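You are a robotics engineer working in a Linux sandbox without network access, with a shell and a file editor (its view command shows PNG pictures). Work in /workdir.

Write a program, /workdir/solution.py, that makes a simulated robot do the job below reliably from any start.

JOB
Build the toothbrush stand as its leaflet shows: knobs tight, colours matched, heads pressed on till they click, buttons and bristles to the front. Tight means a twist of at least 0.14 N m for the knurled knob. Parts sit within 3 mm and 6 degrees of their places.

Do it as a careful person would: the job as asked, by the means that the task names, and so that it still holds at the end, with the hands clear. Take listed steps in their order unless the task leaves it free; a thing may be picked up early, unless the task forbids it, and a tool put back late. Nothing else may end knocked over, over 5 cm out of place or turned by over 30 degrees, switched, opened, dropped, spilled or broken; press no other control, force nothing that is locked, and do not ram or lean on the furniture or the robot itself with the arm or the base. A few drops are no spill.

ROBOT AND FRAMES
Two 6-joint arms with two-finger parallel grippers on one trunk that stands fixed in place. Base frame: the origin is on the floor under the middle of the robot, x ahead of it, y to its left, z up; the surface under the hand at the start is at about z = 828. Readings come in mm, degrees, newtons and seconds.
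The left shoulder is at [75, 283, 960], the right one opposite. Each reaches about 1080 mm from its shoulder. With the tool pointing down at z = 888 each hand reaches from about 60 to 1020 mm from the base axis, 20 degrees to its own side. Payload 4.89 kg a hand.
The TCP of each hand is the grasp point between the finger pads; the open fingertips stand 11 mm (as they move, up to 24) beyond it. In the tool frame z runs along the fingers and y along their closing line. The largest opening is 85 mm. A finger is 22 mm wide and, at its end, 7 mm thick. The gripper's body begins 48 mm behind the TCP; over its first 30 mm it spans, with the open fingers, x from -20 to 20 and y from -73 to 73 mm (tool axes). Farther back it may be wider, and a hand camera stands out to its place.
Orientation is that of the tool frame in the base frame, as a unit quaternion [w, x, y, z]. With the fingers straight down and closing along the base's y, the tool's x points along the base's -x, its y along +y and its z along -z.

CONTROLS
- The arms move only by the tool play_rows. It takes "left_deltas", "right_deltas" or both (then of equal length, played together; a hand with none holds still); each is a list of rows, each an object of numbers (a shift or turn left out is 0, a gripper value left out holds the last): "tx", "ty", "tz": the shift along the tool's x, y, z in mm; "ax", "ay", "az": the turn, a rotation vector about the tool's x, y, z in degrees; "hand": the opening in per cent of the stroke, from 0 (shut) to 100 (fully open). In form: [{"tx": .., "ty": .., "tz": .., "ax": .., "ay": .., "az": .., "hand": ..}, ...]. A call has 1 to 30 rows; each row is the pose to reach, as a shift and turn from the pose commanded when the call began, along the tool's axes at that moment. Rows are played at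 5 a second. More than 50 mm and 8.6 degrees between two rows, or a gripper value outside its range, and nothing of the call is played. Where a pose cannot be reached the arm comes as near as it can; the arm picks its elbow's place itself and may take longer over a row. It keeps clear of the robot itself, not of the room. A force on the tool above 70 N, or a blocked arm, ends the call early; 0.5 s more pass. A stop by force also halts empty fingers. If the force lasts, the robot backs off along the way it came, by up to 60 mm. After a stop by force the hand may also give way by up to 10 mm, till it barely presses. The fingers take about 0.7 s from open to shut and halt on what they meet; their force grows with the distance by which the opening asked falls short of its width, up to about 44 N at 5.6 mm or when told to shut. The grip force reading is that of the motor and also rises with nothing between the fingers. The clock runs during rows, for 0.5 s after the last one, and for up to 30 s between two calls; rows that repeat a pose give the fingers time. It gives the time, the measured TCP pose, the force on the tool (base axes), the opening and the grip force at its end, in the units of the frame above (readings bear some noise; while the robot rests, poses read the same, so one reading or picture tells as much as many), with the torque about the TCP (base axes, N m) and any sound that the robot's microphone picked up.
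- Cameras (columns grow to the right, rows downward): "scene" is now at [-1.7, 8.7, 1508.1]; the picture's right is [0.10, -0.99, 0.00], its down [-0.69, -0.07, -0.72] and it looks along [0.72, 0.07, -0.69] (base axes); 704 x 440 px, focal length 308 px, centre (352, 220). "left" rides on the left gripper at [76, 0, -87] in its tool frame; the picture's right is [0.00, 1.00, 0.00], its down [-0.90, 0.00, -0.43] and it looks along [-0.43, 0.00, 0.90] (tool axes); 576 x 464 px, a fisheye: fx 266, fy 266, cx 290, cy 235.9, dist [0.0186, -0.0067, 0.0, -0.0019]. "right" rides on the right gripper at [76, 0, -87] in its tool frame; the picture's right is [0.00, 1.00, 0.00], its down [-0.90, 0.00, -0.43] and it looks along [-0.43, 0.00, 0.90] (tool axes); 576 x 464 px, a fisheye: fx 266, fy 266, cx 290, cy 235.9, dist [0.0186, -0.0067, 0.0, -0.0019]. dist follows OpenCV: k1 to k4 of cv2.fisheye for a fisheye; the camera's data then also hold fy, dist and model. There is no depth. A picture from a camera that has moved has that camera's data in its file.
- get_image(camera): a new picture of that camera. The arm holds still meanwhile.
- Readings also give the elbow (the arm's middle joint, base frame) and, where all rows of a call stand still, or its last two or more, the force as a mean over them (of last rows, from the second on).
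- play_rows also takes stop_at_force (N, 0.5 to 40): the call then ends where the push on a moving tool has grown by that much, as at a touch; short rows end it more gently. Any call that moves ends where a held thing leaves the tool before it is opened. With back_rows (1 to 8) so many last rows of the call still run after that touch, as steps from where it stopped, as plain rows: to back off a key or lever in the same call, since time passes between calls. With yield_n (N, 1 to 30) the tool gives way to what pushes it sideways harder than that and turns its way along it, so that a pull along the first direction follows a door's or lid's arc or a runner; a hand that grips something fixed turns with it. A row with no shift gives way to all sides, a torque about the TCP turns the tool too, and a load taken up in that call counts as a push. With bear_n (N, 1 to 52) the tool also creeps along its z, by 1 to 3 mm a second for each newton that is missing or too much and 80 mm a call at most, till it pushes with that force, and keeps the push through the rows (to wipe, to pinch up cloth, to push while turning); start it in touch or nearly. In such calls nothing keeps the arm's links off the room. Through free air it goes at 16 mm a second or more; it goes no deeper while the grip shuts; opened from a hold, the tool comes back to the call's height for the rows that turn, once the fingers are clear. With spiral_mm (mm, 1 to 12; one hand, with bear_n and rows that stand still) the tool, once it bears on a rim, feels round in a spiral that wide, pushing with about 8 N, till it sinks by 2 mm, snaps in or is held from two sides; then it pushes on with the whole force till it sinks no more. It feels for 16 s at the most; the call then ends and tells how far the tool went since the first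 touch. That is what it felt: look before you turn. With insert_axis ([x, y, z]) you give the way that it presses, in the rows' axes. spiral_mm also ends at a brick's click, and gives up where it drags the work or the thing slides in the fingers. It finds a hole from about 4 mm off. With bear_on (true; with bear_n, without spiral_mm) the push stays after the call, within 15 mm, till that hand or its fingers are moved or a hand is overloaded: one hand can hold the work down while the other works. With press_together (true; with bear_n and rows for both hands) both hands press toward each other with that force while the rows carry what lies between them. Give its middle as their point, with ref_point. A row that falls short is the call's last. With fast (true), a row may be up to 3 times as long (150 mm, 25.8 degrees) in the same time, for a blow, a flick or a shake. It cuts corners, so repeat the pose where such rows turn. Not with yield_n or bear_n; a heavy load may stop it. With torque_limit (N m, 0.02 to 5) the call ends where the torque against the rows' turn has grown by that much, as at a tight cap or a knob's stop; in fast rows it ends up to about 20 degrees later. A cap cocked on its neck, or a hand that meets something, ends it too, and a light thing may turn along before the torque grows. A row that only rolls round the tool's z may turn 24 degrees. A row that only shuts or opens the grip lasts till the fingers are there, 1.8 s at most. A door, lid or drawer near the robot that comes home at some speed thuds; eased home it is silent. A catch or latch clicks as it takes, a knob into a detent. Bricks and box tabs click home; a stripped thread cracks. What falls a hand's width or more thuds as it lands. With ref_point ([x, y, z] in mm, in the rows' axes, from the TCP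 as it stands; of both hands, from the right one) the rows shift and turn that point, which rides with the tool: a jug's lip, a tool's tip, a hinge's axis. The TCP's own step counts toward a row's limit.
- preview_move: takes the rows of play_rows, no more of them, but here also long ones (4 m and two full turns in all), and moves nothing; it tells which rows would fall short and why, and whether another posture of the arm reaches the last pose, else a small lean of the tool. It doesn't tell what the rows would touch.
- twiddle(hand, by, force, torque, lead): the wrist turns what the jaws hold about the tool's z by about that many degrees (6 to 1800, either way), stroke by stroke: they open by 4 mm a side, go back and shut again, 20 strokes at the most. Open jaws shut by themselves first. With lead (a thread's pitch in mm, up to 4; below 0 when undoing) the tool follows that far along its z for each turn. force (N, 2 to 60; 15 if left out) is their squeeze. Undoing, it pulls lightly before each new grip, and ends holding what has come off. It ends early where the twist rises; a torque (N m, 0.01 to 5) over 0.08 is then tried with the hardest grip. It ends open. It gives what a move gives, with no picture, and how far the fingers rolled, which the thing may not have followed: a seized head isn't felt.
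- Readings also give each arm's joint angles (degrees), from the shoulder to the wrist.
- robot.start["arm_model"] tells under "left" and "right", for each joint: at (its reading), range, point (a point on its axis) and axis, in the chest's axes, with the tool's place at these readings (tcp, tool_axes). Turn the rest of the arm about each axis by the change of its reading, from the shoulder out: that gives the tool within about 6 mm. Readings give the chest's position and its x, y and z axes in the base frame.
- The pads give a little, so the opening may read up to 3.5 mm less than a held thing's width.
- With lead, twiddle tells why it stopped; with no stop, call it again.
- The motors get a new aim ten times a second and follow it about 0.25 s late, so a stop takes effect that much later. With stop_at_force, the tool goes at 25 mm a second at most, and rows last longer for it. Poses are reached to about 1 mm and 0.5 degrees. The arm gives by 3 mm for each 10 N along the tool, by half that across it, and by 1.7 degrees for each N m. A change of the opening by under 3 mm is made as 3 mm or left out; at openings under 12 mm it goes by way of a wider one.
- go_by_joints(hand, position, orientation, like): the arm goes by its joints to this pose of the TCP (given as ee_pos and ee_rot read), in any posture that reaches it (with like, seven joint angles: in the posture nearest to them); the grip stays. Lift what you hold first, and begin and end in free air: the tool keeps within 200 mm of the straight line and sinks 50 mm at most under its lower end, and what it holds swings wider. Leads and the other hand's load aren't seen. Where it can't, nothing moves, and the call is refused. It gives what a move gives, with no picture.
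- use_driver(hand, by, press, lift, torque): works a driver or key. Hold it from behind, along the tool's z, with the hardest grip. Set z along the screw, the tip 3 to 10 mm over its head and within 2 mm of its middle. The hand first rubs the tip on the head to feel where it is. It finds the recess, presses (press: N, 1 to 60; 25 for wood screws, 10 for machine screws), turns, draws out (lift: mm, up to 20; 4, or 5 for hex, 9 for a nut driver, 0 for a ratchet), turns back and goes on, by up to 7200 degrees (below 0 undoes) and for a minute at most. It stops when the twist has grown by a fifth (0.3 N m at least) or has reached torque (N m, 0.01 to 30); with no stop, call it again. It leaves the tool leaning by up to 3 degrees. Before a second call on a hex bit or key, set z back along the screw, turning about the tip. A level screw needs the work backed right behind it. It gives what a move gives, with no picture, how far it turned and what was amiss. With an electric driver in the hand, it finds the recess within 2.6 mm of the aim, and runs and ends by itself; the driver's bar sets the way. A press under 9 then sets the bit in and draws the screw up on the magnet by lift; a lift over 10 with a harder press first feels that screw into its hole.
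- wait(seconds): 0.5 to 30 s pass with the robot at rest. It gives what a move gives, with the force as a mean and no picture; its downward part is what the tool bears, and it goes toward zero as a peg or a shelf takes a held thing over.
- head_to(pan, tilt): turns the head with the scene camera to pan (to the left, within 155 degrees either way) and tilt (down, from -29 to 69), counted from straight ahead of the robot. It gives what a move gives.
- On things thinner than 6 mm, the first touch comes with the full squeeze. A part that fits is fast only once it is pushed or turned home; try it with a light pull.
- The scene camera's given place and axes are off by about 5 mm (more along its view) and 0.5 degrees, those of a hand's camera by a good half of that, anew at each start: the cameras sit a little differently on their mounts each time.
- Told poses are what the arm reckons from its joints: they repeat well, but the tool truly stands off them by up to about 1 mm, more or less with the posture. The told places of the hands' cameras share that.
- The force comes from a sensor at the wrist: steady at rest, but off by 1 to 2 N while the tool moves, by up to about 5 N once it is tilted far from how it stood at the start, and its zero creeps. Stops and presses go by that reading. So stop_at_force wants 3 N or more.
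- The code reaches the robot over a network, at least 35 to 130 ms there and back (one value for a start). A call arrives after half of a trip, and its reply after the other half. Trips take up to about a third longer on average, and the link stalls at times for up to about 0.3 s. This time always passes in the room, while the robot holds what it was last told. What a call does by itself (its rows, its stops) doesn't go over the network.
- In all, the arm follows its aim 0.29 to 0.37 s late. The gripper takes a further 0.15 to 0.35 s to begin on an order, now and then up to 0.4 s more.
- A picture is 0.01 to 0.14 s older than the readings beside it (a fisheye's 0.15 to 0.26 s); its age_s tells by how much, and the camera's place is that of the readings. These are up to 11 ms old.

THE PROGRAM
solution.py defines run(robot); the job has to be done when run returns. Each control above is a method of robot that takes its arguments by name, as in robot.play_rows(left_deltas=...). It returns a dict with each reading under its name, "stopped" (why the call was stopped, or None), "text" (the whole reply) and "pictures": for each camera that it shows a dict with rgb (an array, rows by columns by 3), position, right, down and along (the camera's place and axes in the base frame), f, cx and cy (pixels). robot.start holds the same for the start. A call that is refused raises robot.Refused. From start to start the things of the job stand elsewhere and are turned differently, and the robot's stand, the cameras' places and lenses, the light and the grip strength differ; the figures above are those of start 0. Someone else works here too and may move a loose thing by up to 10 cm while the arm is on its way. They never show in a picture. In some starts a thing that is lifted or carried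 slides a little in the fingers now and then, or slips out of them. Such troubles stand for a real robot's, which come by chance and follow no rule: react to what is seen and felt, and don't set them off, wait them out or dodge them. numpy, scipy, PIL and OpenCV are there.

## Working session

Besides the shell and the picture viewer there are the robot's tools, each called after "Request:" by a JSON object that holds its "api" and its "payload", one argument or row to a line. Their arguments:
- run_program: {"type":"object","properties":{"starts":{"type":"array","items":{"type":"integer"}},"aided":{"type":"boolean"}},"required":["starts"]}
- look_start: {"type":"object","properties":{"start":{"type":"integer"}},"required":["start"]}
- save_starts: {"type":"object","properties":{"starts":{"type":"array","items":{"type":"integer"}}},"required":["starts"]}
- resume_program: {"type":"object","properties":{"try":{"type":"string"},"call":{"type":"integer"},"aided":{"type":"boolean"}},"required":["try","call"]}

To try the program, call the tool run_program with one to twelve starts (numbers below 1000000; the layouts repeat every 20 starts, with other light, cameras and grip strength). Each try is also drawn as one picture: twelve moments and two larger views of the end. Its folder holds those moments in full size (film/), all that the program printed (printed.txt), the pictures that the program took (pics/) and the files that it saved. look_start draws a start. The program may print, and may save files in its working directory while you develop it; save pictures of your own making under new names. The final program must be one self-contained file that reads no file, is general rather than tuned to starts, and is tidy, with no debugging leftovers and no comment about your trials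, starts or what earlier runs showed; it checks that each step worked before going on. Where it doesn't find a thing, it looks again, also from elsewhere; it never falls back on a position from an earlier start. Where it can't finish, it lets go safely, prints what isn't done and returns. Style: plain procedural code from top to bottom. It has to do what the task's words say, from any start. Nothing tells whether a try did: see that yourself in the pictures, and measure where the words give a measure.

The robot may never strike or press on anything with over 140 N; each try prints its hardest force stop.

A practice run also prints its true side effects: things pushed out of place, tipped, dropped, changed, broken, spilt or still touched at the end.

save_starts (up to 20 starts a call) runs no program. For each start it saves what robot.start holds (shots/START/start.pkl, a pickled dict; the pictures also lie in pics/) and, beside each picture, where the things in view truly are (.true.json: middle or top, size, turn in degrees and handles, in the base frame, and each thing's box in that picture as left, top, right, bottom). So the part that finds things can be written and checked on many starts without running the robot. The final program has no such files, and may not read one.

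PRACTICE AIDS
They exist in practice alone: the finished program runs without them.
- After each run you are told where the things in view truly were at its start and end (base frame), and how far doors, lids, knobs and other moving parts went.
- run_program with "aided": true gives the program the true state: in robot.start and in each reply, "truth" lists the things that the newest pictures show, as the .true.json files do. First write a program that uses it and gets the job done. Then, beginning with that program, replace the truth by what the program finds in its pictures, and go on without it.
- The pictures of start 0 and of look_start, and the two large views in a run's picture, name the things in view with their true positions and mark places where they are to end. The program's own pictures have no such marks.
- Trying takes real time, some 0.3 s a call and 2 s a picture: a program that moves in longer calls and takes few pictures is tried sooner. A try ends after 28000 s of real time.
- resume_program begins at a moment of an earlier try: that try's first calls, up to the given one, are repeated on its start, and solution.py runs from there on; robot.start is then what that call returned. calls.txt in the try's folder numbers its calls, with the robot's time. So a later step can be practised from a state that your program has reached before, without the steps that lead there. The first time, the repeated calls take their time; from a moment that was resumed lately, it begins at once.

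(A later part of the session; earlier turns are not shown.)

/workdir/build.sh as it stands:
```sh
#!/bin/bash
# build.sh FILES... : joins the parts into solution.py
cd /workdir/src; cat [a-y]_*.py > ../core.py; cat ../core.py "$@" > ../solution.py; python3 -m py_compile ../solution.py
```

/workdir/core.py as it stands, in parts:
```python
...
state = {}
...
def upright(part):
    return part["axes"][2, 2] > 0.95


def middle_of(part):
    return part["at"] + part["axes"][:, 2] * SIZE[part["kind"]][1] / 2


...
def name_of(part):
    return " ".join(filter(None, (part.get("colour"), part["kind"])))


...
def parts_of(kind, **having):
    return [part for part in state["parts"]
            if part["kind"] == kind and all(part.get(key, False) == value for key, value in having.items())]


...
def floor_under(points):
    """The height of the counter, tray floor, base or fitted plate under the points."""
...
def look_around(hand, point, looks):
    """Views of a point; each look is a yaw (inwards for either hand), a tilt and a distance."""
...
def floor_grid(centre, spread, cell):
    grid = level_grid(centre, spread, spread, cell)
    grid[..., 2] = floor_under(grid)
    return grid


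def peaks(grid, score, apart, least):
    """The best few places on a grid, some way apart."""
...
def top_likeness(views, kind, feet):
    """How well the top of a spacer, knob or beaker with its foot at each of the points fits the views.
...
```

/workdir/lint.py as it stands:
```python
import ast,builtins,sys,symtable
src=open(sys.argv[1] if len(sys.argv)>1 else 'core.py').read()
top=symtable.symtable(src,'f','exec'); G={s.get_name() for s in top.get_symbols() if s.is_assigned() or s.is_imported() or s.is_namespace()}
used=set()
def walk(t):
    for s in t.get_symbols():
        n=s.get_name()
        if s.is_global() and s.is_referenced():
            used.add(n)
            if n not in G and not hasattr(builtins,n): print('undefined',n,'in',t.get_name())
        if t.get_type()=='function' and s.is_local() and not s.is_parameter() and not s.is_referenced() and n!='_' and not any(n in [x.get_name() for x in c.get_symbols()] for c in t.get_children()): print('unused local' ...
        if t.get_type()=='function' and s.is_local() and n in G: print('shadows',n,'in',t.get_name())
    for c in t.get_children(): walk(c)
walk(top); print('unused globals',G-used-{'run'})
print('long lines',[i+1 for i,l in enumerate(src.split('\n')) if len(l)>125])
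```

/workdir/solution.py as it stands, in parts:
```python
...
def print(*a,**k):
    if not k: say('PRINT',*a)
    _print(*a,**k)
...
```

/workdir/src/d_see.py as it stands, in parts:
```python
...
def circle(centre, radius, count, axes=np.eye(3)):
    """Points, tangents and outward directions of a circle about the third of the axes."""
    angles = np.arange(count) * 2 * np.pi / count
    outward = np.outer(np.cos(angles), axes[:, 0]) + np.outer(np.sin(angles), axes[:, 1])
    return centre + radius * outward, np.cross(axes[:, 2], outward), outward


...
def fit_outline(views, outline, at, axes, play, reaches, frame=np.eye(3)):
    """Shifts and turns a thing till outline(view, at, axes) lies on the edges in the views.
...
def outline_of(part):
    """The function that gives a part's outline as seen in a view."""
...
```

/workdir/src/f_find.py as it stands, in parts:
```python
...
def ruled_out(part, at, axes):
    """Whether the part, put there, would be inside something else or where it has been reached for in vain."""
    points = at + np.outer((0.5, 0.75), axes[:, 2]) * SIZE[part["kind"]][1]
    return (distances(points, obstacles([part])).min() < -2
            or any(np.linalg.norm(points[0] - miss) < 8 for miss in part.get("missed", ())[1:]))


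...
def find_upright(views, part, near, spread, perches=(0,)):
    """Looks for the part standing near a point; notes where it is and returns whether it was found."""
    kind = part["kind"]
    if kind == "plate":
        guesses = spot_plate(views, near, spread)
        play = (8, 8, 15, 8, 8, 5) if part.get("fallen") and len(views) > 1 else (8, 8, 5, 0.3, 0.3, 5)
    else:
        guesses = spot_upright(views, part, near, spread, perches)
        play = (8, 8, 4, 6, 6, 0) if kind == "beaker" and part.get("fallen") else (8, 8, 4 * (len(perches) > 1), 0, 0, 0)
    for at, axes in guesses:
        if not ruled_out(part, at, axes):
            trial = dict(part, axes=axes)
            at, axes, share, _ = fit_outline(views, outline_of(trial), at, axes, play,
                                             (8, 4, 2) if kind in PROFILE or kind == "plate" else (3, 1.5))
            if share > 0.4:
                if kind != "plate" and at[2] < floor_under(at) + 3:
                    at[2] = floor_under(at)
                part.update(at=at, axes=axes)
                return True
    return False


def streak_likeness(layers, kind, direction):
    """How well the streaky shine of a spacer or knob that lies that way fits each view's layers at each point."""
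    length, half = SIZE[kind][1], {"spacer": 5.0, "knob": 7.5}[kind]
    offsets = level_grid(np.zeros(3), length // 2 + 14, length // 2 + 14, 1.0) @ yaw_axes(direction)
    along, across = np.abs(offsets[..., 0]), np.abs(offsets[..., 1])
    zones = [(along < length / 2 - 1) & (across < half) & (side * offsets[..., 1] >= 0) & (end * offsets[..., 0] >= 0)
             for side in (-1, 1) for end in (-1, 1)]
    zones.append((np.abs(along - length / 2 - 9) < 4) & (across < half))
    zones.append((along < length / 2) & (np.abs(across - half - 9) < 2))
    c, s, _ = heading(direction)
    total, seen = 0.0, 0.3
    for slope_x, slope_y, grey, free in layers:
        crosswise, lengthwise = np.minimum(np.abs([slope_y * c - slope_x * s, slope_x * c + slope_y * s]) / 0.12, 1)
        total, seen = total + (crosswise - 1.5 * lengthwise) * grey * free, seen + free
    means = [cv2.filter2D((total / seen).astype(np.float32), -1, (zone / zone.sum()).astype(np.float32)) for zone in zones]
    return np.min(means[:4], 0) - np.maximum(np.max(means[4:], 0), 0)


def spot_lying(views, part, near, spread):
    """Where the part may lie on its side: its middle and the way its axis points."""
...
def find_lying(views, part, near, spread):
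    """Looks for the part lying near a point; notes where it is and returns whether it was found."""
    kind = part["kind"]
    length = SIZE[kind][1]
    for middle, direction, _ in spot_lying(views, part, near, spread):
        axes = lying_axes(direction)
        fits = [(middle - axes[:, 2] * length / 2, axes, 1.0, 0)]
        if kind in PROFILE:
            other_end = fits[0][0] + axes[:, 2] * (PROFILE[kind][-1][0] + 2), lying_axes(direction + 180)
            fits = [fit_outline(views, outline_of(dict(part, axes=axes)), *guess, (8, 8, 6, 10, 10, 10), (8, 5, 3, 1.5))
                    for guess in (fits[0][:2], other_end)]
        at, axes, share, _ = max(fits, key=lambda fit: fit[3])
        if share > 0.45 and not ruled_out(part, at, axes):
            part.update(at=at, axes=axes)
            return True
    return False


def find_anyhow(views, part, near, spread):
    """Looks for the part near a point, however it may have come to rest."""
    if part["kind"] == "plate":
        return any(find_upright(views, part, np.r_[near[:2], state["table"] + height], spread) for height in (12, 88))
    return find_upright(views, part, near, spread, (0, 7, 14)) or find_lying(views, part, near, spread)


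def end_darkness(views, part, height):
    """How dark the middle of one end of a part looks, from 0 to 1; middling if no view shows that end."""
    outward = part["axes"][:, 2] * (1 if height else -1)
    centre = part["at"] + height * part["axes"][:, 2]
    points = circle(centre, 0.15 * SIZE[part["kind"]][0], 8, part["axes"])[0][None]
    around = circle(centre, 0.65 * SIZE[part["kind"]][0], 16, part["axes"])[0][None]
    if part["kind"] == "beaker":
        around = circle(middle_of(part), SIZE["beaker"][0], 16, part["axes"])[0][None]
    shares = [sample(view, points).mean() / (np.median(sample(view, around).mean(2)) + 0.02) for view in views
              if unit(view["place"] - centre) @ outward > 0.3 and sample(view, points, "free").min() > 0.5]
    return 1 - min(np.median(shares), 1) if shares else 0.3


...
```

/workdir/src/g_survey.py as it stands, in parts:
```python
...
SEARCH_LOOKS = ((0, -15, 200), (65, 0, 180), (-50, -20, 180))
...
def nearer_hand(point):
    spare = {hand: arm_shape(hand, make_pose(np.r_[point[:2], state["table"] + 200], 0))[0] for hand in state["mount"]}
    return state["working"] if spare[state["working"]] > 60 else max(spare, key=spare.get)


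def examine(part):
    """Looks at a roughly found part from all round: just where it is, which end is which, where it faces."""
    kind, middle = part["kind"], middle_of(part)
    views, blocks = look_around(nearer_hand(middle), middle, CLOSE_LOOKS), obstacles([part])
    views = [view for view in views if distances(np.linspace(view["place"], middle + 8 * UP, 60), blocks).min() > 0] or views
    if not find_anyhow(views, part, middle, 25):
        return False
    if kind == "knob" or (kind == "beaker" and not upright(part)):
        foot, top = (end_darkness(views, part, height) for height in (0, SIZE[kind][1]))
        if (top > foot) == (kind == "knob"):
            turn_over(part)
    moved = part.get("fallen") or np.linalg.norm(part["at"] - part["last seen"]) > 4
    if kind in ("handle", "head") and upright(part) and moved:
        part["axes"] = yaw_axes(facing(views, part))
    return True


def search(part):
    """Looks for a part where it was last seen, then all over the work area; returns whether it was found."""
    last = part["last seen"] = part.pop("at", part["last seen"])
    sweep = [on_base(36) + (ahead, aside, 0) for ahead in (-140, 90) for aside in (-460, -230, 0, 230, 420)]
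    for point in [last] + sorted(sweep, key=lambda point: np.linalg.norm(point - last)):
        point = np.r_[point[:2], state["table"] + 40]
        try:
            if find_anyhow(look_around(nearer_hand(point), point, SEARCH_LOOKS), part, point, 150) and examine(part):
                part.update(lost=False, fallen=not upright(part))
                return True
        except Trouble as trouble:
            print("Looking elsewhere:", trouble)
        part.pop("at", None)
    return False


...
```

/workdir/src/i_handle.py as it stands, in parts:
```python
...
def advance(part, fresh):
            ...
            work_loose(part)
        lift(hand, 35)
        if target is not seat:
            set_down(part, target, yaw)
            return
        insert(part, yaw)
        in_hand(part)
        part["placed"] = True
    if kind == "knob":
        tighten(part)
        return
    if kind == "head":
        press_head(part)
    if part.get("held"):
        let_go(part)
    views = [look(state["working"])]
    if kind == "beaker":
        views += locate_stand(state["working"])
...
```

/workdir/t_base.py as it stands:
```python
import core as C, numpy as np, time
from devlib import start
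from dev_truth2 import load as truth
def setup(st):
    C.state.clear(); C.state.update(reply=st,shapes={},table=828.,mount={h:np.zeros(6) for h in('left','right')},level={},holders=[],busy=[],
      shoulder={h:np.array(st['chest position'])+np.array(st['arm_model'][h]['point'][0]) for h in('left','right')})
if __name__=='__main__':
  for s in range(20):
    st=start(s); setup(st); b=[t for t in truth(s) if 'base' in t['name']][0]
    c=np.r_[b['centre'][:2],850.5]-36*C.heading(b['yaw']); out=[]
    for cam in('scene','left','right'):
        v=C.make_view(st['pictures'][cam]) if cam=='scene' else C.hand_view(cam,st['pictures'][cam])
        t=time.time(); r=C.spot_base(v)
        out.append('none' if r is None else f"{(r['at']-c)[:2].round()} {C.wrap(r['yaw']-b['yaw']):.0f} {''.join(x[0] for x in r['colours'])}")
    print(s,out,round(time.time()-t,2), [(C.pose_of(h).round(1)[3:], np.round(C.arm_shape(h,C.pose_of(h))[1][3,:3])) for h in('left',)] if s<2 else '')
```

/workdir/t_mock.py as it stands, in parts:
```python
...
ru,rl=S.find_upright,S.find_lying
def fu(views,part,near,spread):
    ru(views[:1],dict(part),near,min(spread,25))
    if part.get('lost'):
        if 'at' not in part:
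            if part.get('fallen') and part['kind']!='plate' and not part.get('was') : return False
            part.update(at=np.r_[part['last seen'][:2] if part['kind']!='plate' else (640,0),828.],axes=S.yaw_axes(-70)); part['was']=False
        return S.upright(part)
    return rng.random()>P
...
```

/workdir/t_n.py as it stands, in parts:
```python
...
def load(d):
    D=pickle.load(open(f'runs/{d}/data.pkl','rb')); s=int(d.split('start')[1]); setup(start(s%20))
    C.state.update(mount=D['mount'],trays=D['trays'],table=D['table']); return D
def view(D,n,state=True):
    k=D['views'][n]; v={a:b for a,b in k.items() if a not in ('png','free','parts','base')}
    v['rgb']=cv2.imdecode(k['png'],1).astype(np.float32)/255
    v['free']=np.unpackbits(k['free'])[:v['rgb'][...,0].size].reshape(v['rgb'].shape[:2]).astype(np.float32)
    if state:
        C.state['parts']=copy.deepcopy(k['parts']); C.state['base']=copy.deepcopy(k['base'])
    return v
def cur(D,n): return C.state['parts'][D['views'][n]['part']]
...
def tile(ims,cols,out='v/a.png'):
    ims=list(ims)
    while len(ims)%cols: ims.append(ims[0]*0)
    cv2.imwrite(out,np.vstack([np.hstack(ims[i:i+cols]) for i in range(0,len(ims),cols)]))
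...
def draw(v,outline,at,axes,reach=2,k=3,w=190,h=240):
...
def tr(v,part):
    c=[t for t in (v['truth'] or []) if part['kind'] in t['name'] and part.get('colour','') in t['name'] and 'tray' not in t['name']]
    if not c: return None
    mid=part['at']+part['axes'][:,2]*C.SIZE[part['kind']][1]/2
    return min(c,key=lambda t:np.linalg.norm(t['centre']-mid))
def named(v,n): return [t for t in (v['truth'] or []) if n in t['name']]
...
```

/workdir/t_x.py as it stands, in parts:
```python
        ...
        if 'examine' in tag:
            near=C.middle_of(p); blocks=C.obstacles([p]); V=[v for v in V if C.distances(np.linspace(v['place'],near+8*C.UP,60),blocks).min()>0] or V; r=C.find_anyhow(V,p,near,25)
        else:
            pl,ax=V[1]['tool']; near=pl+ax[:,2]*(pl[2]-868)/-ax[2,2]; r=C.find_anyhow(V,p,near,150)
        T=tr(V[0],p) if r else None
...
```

```bash
cd /workdir && python3 - <<'E'
def sub(f,a,b):
    s=open(f).read(); assert s.count(a)==1,(f,a,s.count(a)); open(f,'w').write(s.replace(a,b))
f='src/f_find.py'
s=open(f).read()
a=s.index('    for at, axes in guesses:\n        if not ruled_out'); b=s.index('def streak_likeness')
s=s[:a]+'''    steel, lost = kind in ("spacer", "knob"), part.get("lost")
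    fits = [fit_outline(views, outline_of(dict(part, axes=axes)), at, axes, play, (3, 1.5) if steel else (8, 4, 2))
            for at, axes in guesses if not ruled_out(part, at, axes)]
    fits = [fit for fit in fits if fit[2] > (0.52 if steel and lost else 0.4)]
    if fits:
        at, axes, _, _ = max(fits, key=lambda fit: fit[2]) if lost else fits[0]
        if kind != "plate" and at[2] < floor_under(at) + 3:
            at[2] = floor_under(at)
        part.update(at=at, axes=axes)
    return bool(fits)


def find_standing(views, part, near, spread):
    """Looks for the part near a point, where it may also have come to rest on a rim or on the stand."""
    if part["kind"] == "plate":
        return any(find_upright(views, part, np.r_[near[:2], state["table"] + height], spread) for height in (12, 88))
    return find_upright(views, part, near, spread, (0, 7, 14))


'''+s[b:]
a=s.index('def find_anyhow'); b=s.index('def end_darkness')
s=s[:a]+s[b:]
open(f,'w').write(s)
sub(f,'''    for middle, direction, _ in spot_lying(views, part, near, spread):
''','''    for middle, direction, _ in spot_lying(views, part, near, spread) if kind != "plate" else ():
''')
sub(f,'''would be inside something else or where it has been reached for in vain."""''','''would be inside something else or where it was twice sought in vain."""''')
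sub(f,'''            or any(np.linalg.norm(points[0] - miss) < 8 for miss in part.get("missed", ())[1:]))''','''            or sum(np.linalg.norm(points[0] - miss) < 8 for miss in part.get("missed", ())) > 1)''')
sub('src/d_see.py','''        if kind == "knob":
            return [arc''','''        if kind == "knob" and part.get("lost"):  # its top is a mirror, and may look like anything
            return [circle(at + height * axes[:, 2], 9.0, 36, axes) + (None, None)]
        if kind == "knob":
            return [arc''')
g='src/g_survey.py'
sub(g,'''    if not find_anyhow(views, part, middle, 25):
        return False
''','''    if not (find_standing(views, part, middle, 25) or find_lying(views, part, middle, 25)):
        part.setdefault("missed", []).append(middle)
        return False
''')
sub(g,'''            if find_anyhow(look_around(nearer_hand(point), point, SEARCH_LOOKS), part, point, 150) and examine(part):
                part.update(lost=False, fallen=not upright(part))
                return True
''','''            views = look_around(nearer_hand(point), point, SEARCH_LOOKS)
            if any(find(views, part, point, 150) and examine(part) for find in (find_standing, find_lying)):
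                part.update(lost=False, fallen=not upright(part))
                return True
''')
E
grep -n "lost" src/i_handle.py | head -20; ./build.sh dev.txt; sed -i 's/C.find_anyhow(V,p,near,25)/C.find_standing(V,p,near,25) or C.find_lying(V,p,near,25)/; s/C.find_anyhow(V,p,near,150)/C.find_standing(V,p,near,150) or C.find_lying(V,p,near,150)/; s/,F,f/,sorted(F)[-3:],f/' t_x.py; python3 t_x.py 020_start40 020_start53 020_start47 013_start5 | cut -c1-200
```

```text
35:    for beaker in parts_of("beaker", placed=False, lost=False):
243:    part["lost"] = bool(part.get("fallen"))
397:    part.update(fallen=bool(part.get("fallen") or part.get("held") or near_seat), held=False, lost=True)
404:        part["lost"] = not part["placed"]
416:            mishap, fresh = False, part["lost"]
417:            if part.get("done") or (part["lost"] and not search(part)):
020_start40
  search 25 3 spacer True ([578.0, 378.0, 868.0], np.float64(1.0)) [ 0.1  0.1 -0.3] ['0.82', '0.85', '0.87'] 1.0s
  search 28 3 spacer True ([578.0, 378.0, 868.0], np.float64(1.0)) [-0.2  0.  -0.3] ['0.76', '0.81', '0.83'] 0.9s
  examine 31 5 spacer True ([578.0, 378.0, 869.0], np.float64(1.0)) [-0.2  0.1  0.5] ['0.41', '0.84'] 0.1s
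  search 36 3 spacer True ([577.0, 378.0, 868.0], np.float64(1.0)) [-0.7  0.4  0.5] ['0.75', '0.77', '0.78'] 0.9s
  examine 39 5 spacer True ([578.0, 378.0, 869.0], np.float64(1.0)) [-0.2  0.1  0.7] ['0.85'] 0.1s
  search 44 3 spacer False False None ['0.27', '0.29', '0.31'] 2.6s
  search 47 3 spacer False False None ['0.17', '0.27', '0.34'] 2.3s
  search 50 3 spacer False False None ['0.27', '0.28', '0.40'] 3.0s
  search 53 3 spacer False False None ['0.21', '0.23', '0.24'] 2.5s
020_start53
  search 32 3 spacer True ([592.0, -7.0, 855.0], np.float64(1.0)) [ 0.2 -0.1  0.1] ['0.41', '0.81', '0.82'] 0.7s
  examine 35 5 spacer True ([592.0, -7.0, 855.0], np.float64(1.0)) [ 0.1 -0.   0.1] ['0.24', '0.41', '0.78'] 0.1s
  search 55 3 knob True ([678.0, 118.0, 837.0], np.float64(1.0)) [ 0.6  1.4 -0.4] ['0.70', '0.88', '0.88'] 0.9s
  examine 58 3 knob True ([677.0, 118.0, 837.0], np.float64(1.0)) [ 0.2  1.1 -0.4] ['0.42', '0.44', '0.91'] 0.1s
  search 63 3 knob True ([678.0, 119.0, 837.0], np.float64(1.0)) [ 0.6  2.  -0.4] ['0.76', '0.81', '0.84'] 0.9s
  examine 66 3 knob True ([677.0, 118.0, 837.0], np.float64(1.0)) [ 0.4  1.1 -0.4] ['0.34', '0.37', '0.91'] 0.1s
  search 71 3 knob True ([677.0, 119.0, 837.0], np.float64(1.0)) [ 0.4  2.4 -0.4] ['0.49', '0.60', '0.65'] 0.9s
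  examine 74 4 knob False False None ['0.15', '0.28', '0.32'] 0.3s
  search 79 3 knob True ([875.0, 53.0, 837.0], np.float64(1.0)) [197.7 -64.1  -0.4] ['0.53', '0.60', '0.62'] 0.9s
020_start47
  search 25 3 spacer True ([612.0, 459.0, 859.0], np.float64(1.0)) [ 0.3 -0.3  0.3] ['0.85', '0.94', '0.99'] 0.8s
  examine 28 4 spacer True ([612.0, 459.0, 859.0], np.float64(1.0)) [0.2 0.  0.3] ['0.30', '0.37', '0.78'] 0.1s
  search 43 3 knob True ([620.0, 391.0, 841.0], np.float64(1.0)) [ 0.6 -0.3 -0.2] ['0.64', '0.72', '0.81'] 0.9s
  examine 46 5 knob True ([669.0, 347.0, 841.0], np.float64(1.0)) [ 0.7 -0.5 -0.2] ['0.26', '0.27', '0.72'] 0.1s
  search 55 3 blue handle True ([661.0, -224.0, 907.0], np.float64(1.0)) [-0.7  0.2 -0.2] ['0.65', '0.65', '0.65'] 0.8s
  examine 58 5 blue handle True ([661.0, -224.0, 907.0], np.float64(1.0)) [-0.7  0.2 -0.2] ['0.59', '0.62', '0.62'] 0.7s
  search 87 3 beaker False False None [] 1.0s
  search 90 3 beaker False False None [] 1.0s
  search 93 3 beaker False False None [] 0.9s
013_start5
  search 59 3 orange head True ([718.0, -271.0, 866.0], np.float64(1.0)) [ 0.8 -0.3 -0.1] ['0.86', '0.86', '0.86'] 0.7s
  examine 62 5 orange head True ([718.0, -271.0, 866.0], np.float64(1.0)) [ 1.  -0.2 -0.1] ['0.83', '0.83', '0.83'] 0.2s
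```

```bash
cd /workdir && python3 - <<'E'
def sub(f,a,b):
    s=open(f).read(); assert s.count(a)==1,(f,a,s.count(a)); open(f,'w').write(s.replace(a,b))
f='src/f_find.py'
sub(f,'''            for at, axes in guesses if not ruled_out(part, at, axes)]
    fits = [fit for fit in fits if fit[2] > (0.52 if steel and lost else 0.4)]
''','''            for at, axes in guesses]
    fits = [fit for fit in fits if fit[2] > (0.52 if steel and lost else 0.4) and not ruled_out(part, *fit[:2])]
''')
E
./build.sh dev.txt; python3 t_x.py 020_start47 013_start2 | cut -c1-200 | head -14
cat > t_reg2.py <<'E'
"""Replays the surveys and second looks of recorded runs."""
from t_n import *
import glob,os
for run in sys.argv[1:]:
    D=load(run); V=D['views']; out=[]; bad=0; errs=[]
    sv=[n for n,k in enumerate(V) if k['tag']=='look_around/survey_tray']
    for hand in ('right','left'):
        ns=[n for n in sv if V[n]['hand']==hand][-3:]; views=[view(D,n) for n in ns]; C.state['holders']=[]
        tray=D['trays'][hand]
        for p in ([p for k in(('handle','head') if hand=='right' else ('plate','beaker','spacer','knob')) for p in C.parts_of(k)]):
            near=tray['at']+C.UP*(18 if p['kind']=='plate' else 0); ok=C.find_upright(views,p,near,140)
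            T=[t for t in (tr(v,p) for v in views) if t] if ok else []
            e=min([np.linalg.norm(C.middle_of(p)-t['centre']) for t in T],default=99); errs.append(e)
            if e>3.5: out.append(f'survey {C.name_of(p)} {ok} {e:.1f}')
    for n,k in enumerate(V):
        if k['tag'].startswith('look_again'):
            v=view(D,n); p=cur(D,n); b=p['at']; ok=C.find_upright([v],p,b,25,(b[2]-C.floor_under(b),)); t=tr(v,p)
            e=np.linalg.norm(C.middle_of(p)-t['centre']) if t else 99; errs.append(e)
            if e>3.5 or not ok: out.append(f'again {n} {C.name_of(p)} {ok} {e:.1f}')
    print(run,len(errs),round(np.median(errs),1),out,flush=True)
E
python3 t_reg2.py 016_start26 016_start29 016_start31 016_start34 020_start40 020_start47 020_start50 020_start53 013_start13 013_start18 013_start2 013_start5
```

```text
020_start47
  search 25 3 spacer True ([612.0, 459.0, 859.0], np.float64(1.0)) [ 0.3 -0.3  0.3] ['0.86', '0.94', '0.99'] 1.2s
  examine 28 4 spacer True ([612.0, 459.0, 859.0], np.float64(1.0)) [0.2 0.  0.3] ['0.30', '0.37', '0.78'] 0.2s
  search 43 3 knob True ([668.0, 347.0, 841.0], np.float64(1.0)) [ 0.2 -0.7 -0.2] ['0.72', '0.81', '0.81'] 1.1s
  examine 46 5 knob True ([669.0, 347.0, 841.0], np.float64(1.0)) [ 0.7 -0.5 -0.2] ['0.26', '0.27', '0.72'] 0.1s
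  search 55 3 blue handle True ([661.0, -224.0, 907.0], np.float64(1.0)) [-0.7  0.2 -0.2] ['0.65', '0.65', '0.65'] 1.0s
  examine 58 5 blue handle True ([661.0, -224.0, 907.0], np.float64(1.0)) [-0.7  0.2 -0.2] ['0.59', '0.62', '0.62'] 0.9s
  search 87 3 beaker False False None [] 1.1s
  search 90 3 beaker False False None [] 1.1s
  search 93 3 beaker False False None [] 1.2s
013_start2
  search 35 3 knob True ([828.0, 315.0, 841.0], np.float64(1.0)) [-0.4  0.3 -0.2] ['0.57', '0.83', '0.84'] 0.9s
  examine 38 5 knob True ([829.0, 315.0, 841.0], np.float64(1.0)) [ 0.7  0.3 -0.2] ['0.26', '0.29', '0.71'] 0.1s
  search 43 3 knob True ([828.0, 315.0, 841.0], np.float64(1.0)) [-0.1  0.4 -0.2] ['0.81', '0.82', '0.83'] 1.0s
016_start26 28 0.8 []
016_start29 28 0.7 []
016_start31 28 1.0 []
016_start34 28 1.1 []
020_start40 15 0.7 []
020_start47 28 0.9 ['again 24 spacer False 0.6']
020_start50 14 1.5 []
020_start53 22 0.8 ['survey spacer True 6.0']
013_start13 15 1.8 []
013_start18 29 1.3 ['again 60 pink head True 4.5']
013_start2 18 1.4 ['again 34 knob False 55.6']
013_start5 28 0.9 ['again 58 orange head False 0.5']
```

```bash
cd /workdir && grep "spacer" runs/020_start53/out.txt | head -3 | cut -c1-200; grep -m4 -A1 "spacer" runs/020_start47/out.txt | cut -c1-200; cat > t_y.py <<'E'
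from t_n import *
D=load('020_start47'); v=view(D,24); p=cur(D,24); ims=[draw(v,C.outline_of(p),p['at'],p['axes'],1.5,6,200,200)]
feet=C.floor_grid(p['at'],36,1.); L=C.top_likeness([v],'spacer',feet); print(L.max(),C.peaks(feet,L,12,.2)[:2],p['at'])
D=load('020_start53')
for n in (21,22,23):
    v=view(D,n); print([t['centre'] for t in named(v,'spacer')]); p=dict(kind='spacer',at=np.array([631.4,549.,831.6]),axes=np.eye(3)); ims.append(draw(v,C.outline_of(p),p['at'],p['axes'],1.5,6,200,200))
tile(ims,4)
E
python3 t_y.py
```

```text
  81.9  find spacer True [646.8, 440.2, 831.6] err [-0.2, 1.2, 0.1] yaw -175.0 lean 0.0/0 0.78(112) v23
  81.9  find spacer True [630.9, 549.4, 827.6] err [-1.1, 3.4, -4.9] yaw 113.0 lean 0.0/0 0.22(31) 0.55(79) v23
  81.9 INSTALL spacer -106.0 cpu 7
  88.6  find spacer True [612.6, 458.9, 831.8] err [0.6, -0.1, 0.3] yaw 151.0 lean 0.0/0 0.96(115) v23
  88.6  find spacer True [654.6, 313.7, 831.8] err [-0.4, -0.3, 0.3] yaw 167.0 lean 0.0/0 0.84(121) v23
  88.6  find knob True [619.5, 390.5, 831.8] err [0.5, -0.5, -0.2] yaw 74.0 lean 0.0/0 0.91(53) v23
--
  88.6 INSTALL spacer -106.0 cpu 8
  88.6  plan ('left', [613.0, 458.0, 879.0, -75.0, 10.0], -30, [666.0, 169.0, 850.0], 0)
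  93.2  find spacer False [612.6, 458.9, 831.8] err [0.6, -0.1, 0.3] yaw 151.0 lean 0.0/0  v24
  93.2   ! take the spacer is not where it was 
0.39135718 [(array([611.55438727, 460.88935039, 831.81637687]), np.float32(0.39135718)), (array([614.55438727, 422.88935039, 831.81637687]), np.float32(0.23651613))] [612.55438727 458.88935039 831.81637687]
[[647.0, 439.0, 859.0], [632.0, 546.0, 860.0]]
[[647.0, 439.0, 859.0], [632.0, 546.0, 860.0]]
[[647.0, 439.0, 859.0], [632.0, 546.0, 860.0]]
```

View /workdir/v/a.png

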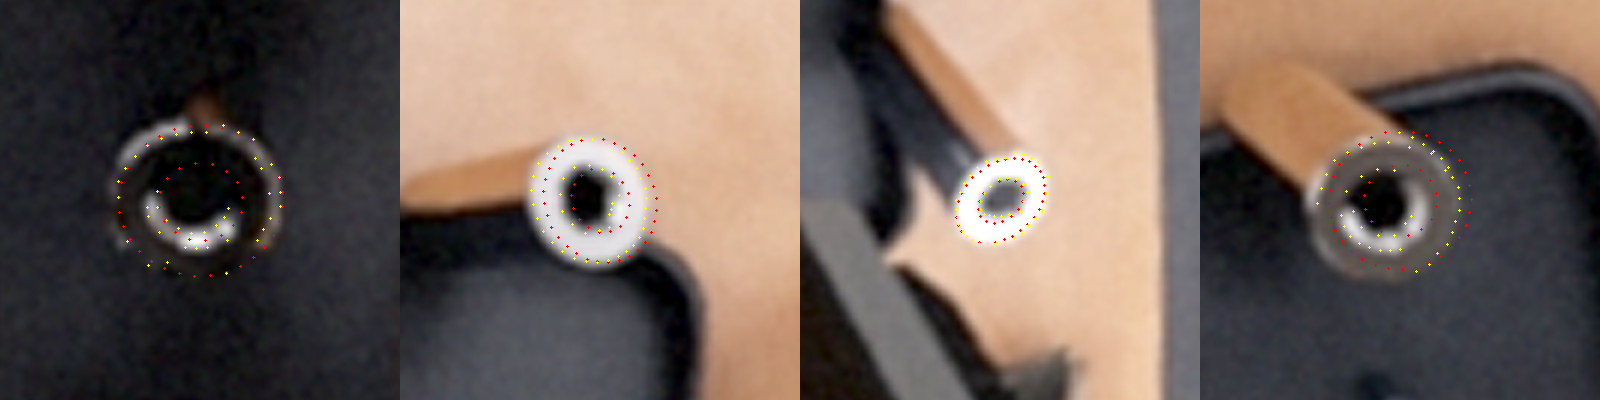

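```bash
cd /workdir && sed -i 's/def fu(views,part,near,spread):/def fu(views,part,near,spread,*a):/; s/ru(views\[:1\],dict(part),near,min(spread,25))/ru(views[:1],dict(part),near,min(spread,25),*a)/' t_mock.py && ./build.sh dev.txt && (timeout 280 python3 t_mock.py 13 0.1 | sort | uniq -c | tail -12 & timeout 280 python3 t_mock.py 10 0.15 | sort | uniq -c | tail -12; wait); rm -f out.txt; python3 lint.py
```

```text
      2 Mishap: the left hand was stopped: held thing left
      1 Mishap: the plate is not seen to be home
      2 Mishap: the right hand was stopped: held thing left
      2 Mishap: the spacer is not seen to be home
      1 The stand is built.
      1 Mishap: the blue head is not where it was
      1 Mishap: the green handle is not where it was
      1 Mishap: the green head is not where it was
      1 The stand is built.
shadows angle in heading
shadows angle in wrap
shadows radius in arm_shape
shadows roll in arm_shape
unused local elbow in arm_shape
shadows radius in gripper_shape
unused local y in gripper_shape
unused local z in gripper_shape
shadows radius in post
shadows shift in make_row
shadows first in play_poses
unused local place in play_poses
unused local axes in play_poses
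unused local start in spaced
unused local leg in spaced
unused local height in travel
shadows radius in project
shadows angle in project
shadows radius in cover
shadows radius in circle
shadows play in fit_outline
shadows radius in arc
shadows radius in outline_of
unused local coloured in spot_base
shadows radius in part_blocks
shadows radius in load_shape
unused local outside in spot_tray
unused local bare in spot_plate
unused local axes in spot_upright
unused local play in find_upright
shadows play in find_upright
unused local steel in find_upright
shadows radius in spot_lying
unused local ways in spot_lying
unused local outward in end_darkness
unused local points in end_darkness
unused local around in end_darkness
shadows angle in facing
shadows first in face_by_row
unused local blocks in examine
unused local ends in locate_stand
unused local height in grasps
shadows radius in grasps
unused local length in grasps
unused local yaws in grasps
shadows radius in clear_height
unused local left in resting_targets
unused local right in resting_targets
unused local move in rock
unused local blocks in room_to_turn
unused local point in room_to_turn
unused local balls in room_to_turn
unused globals set()
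long lines [998, 1049]
```

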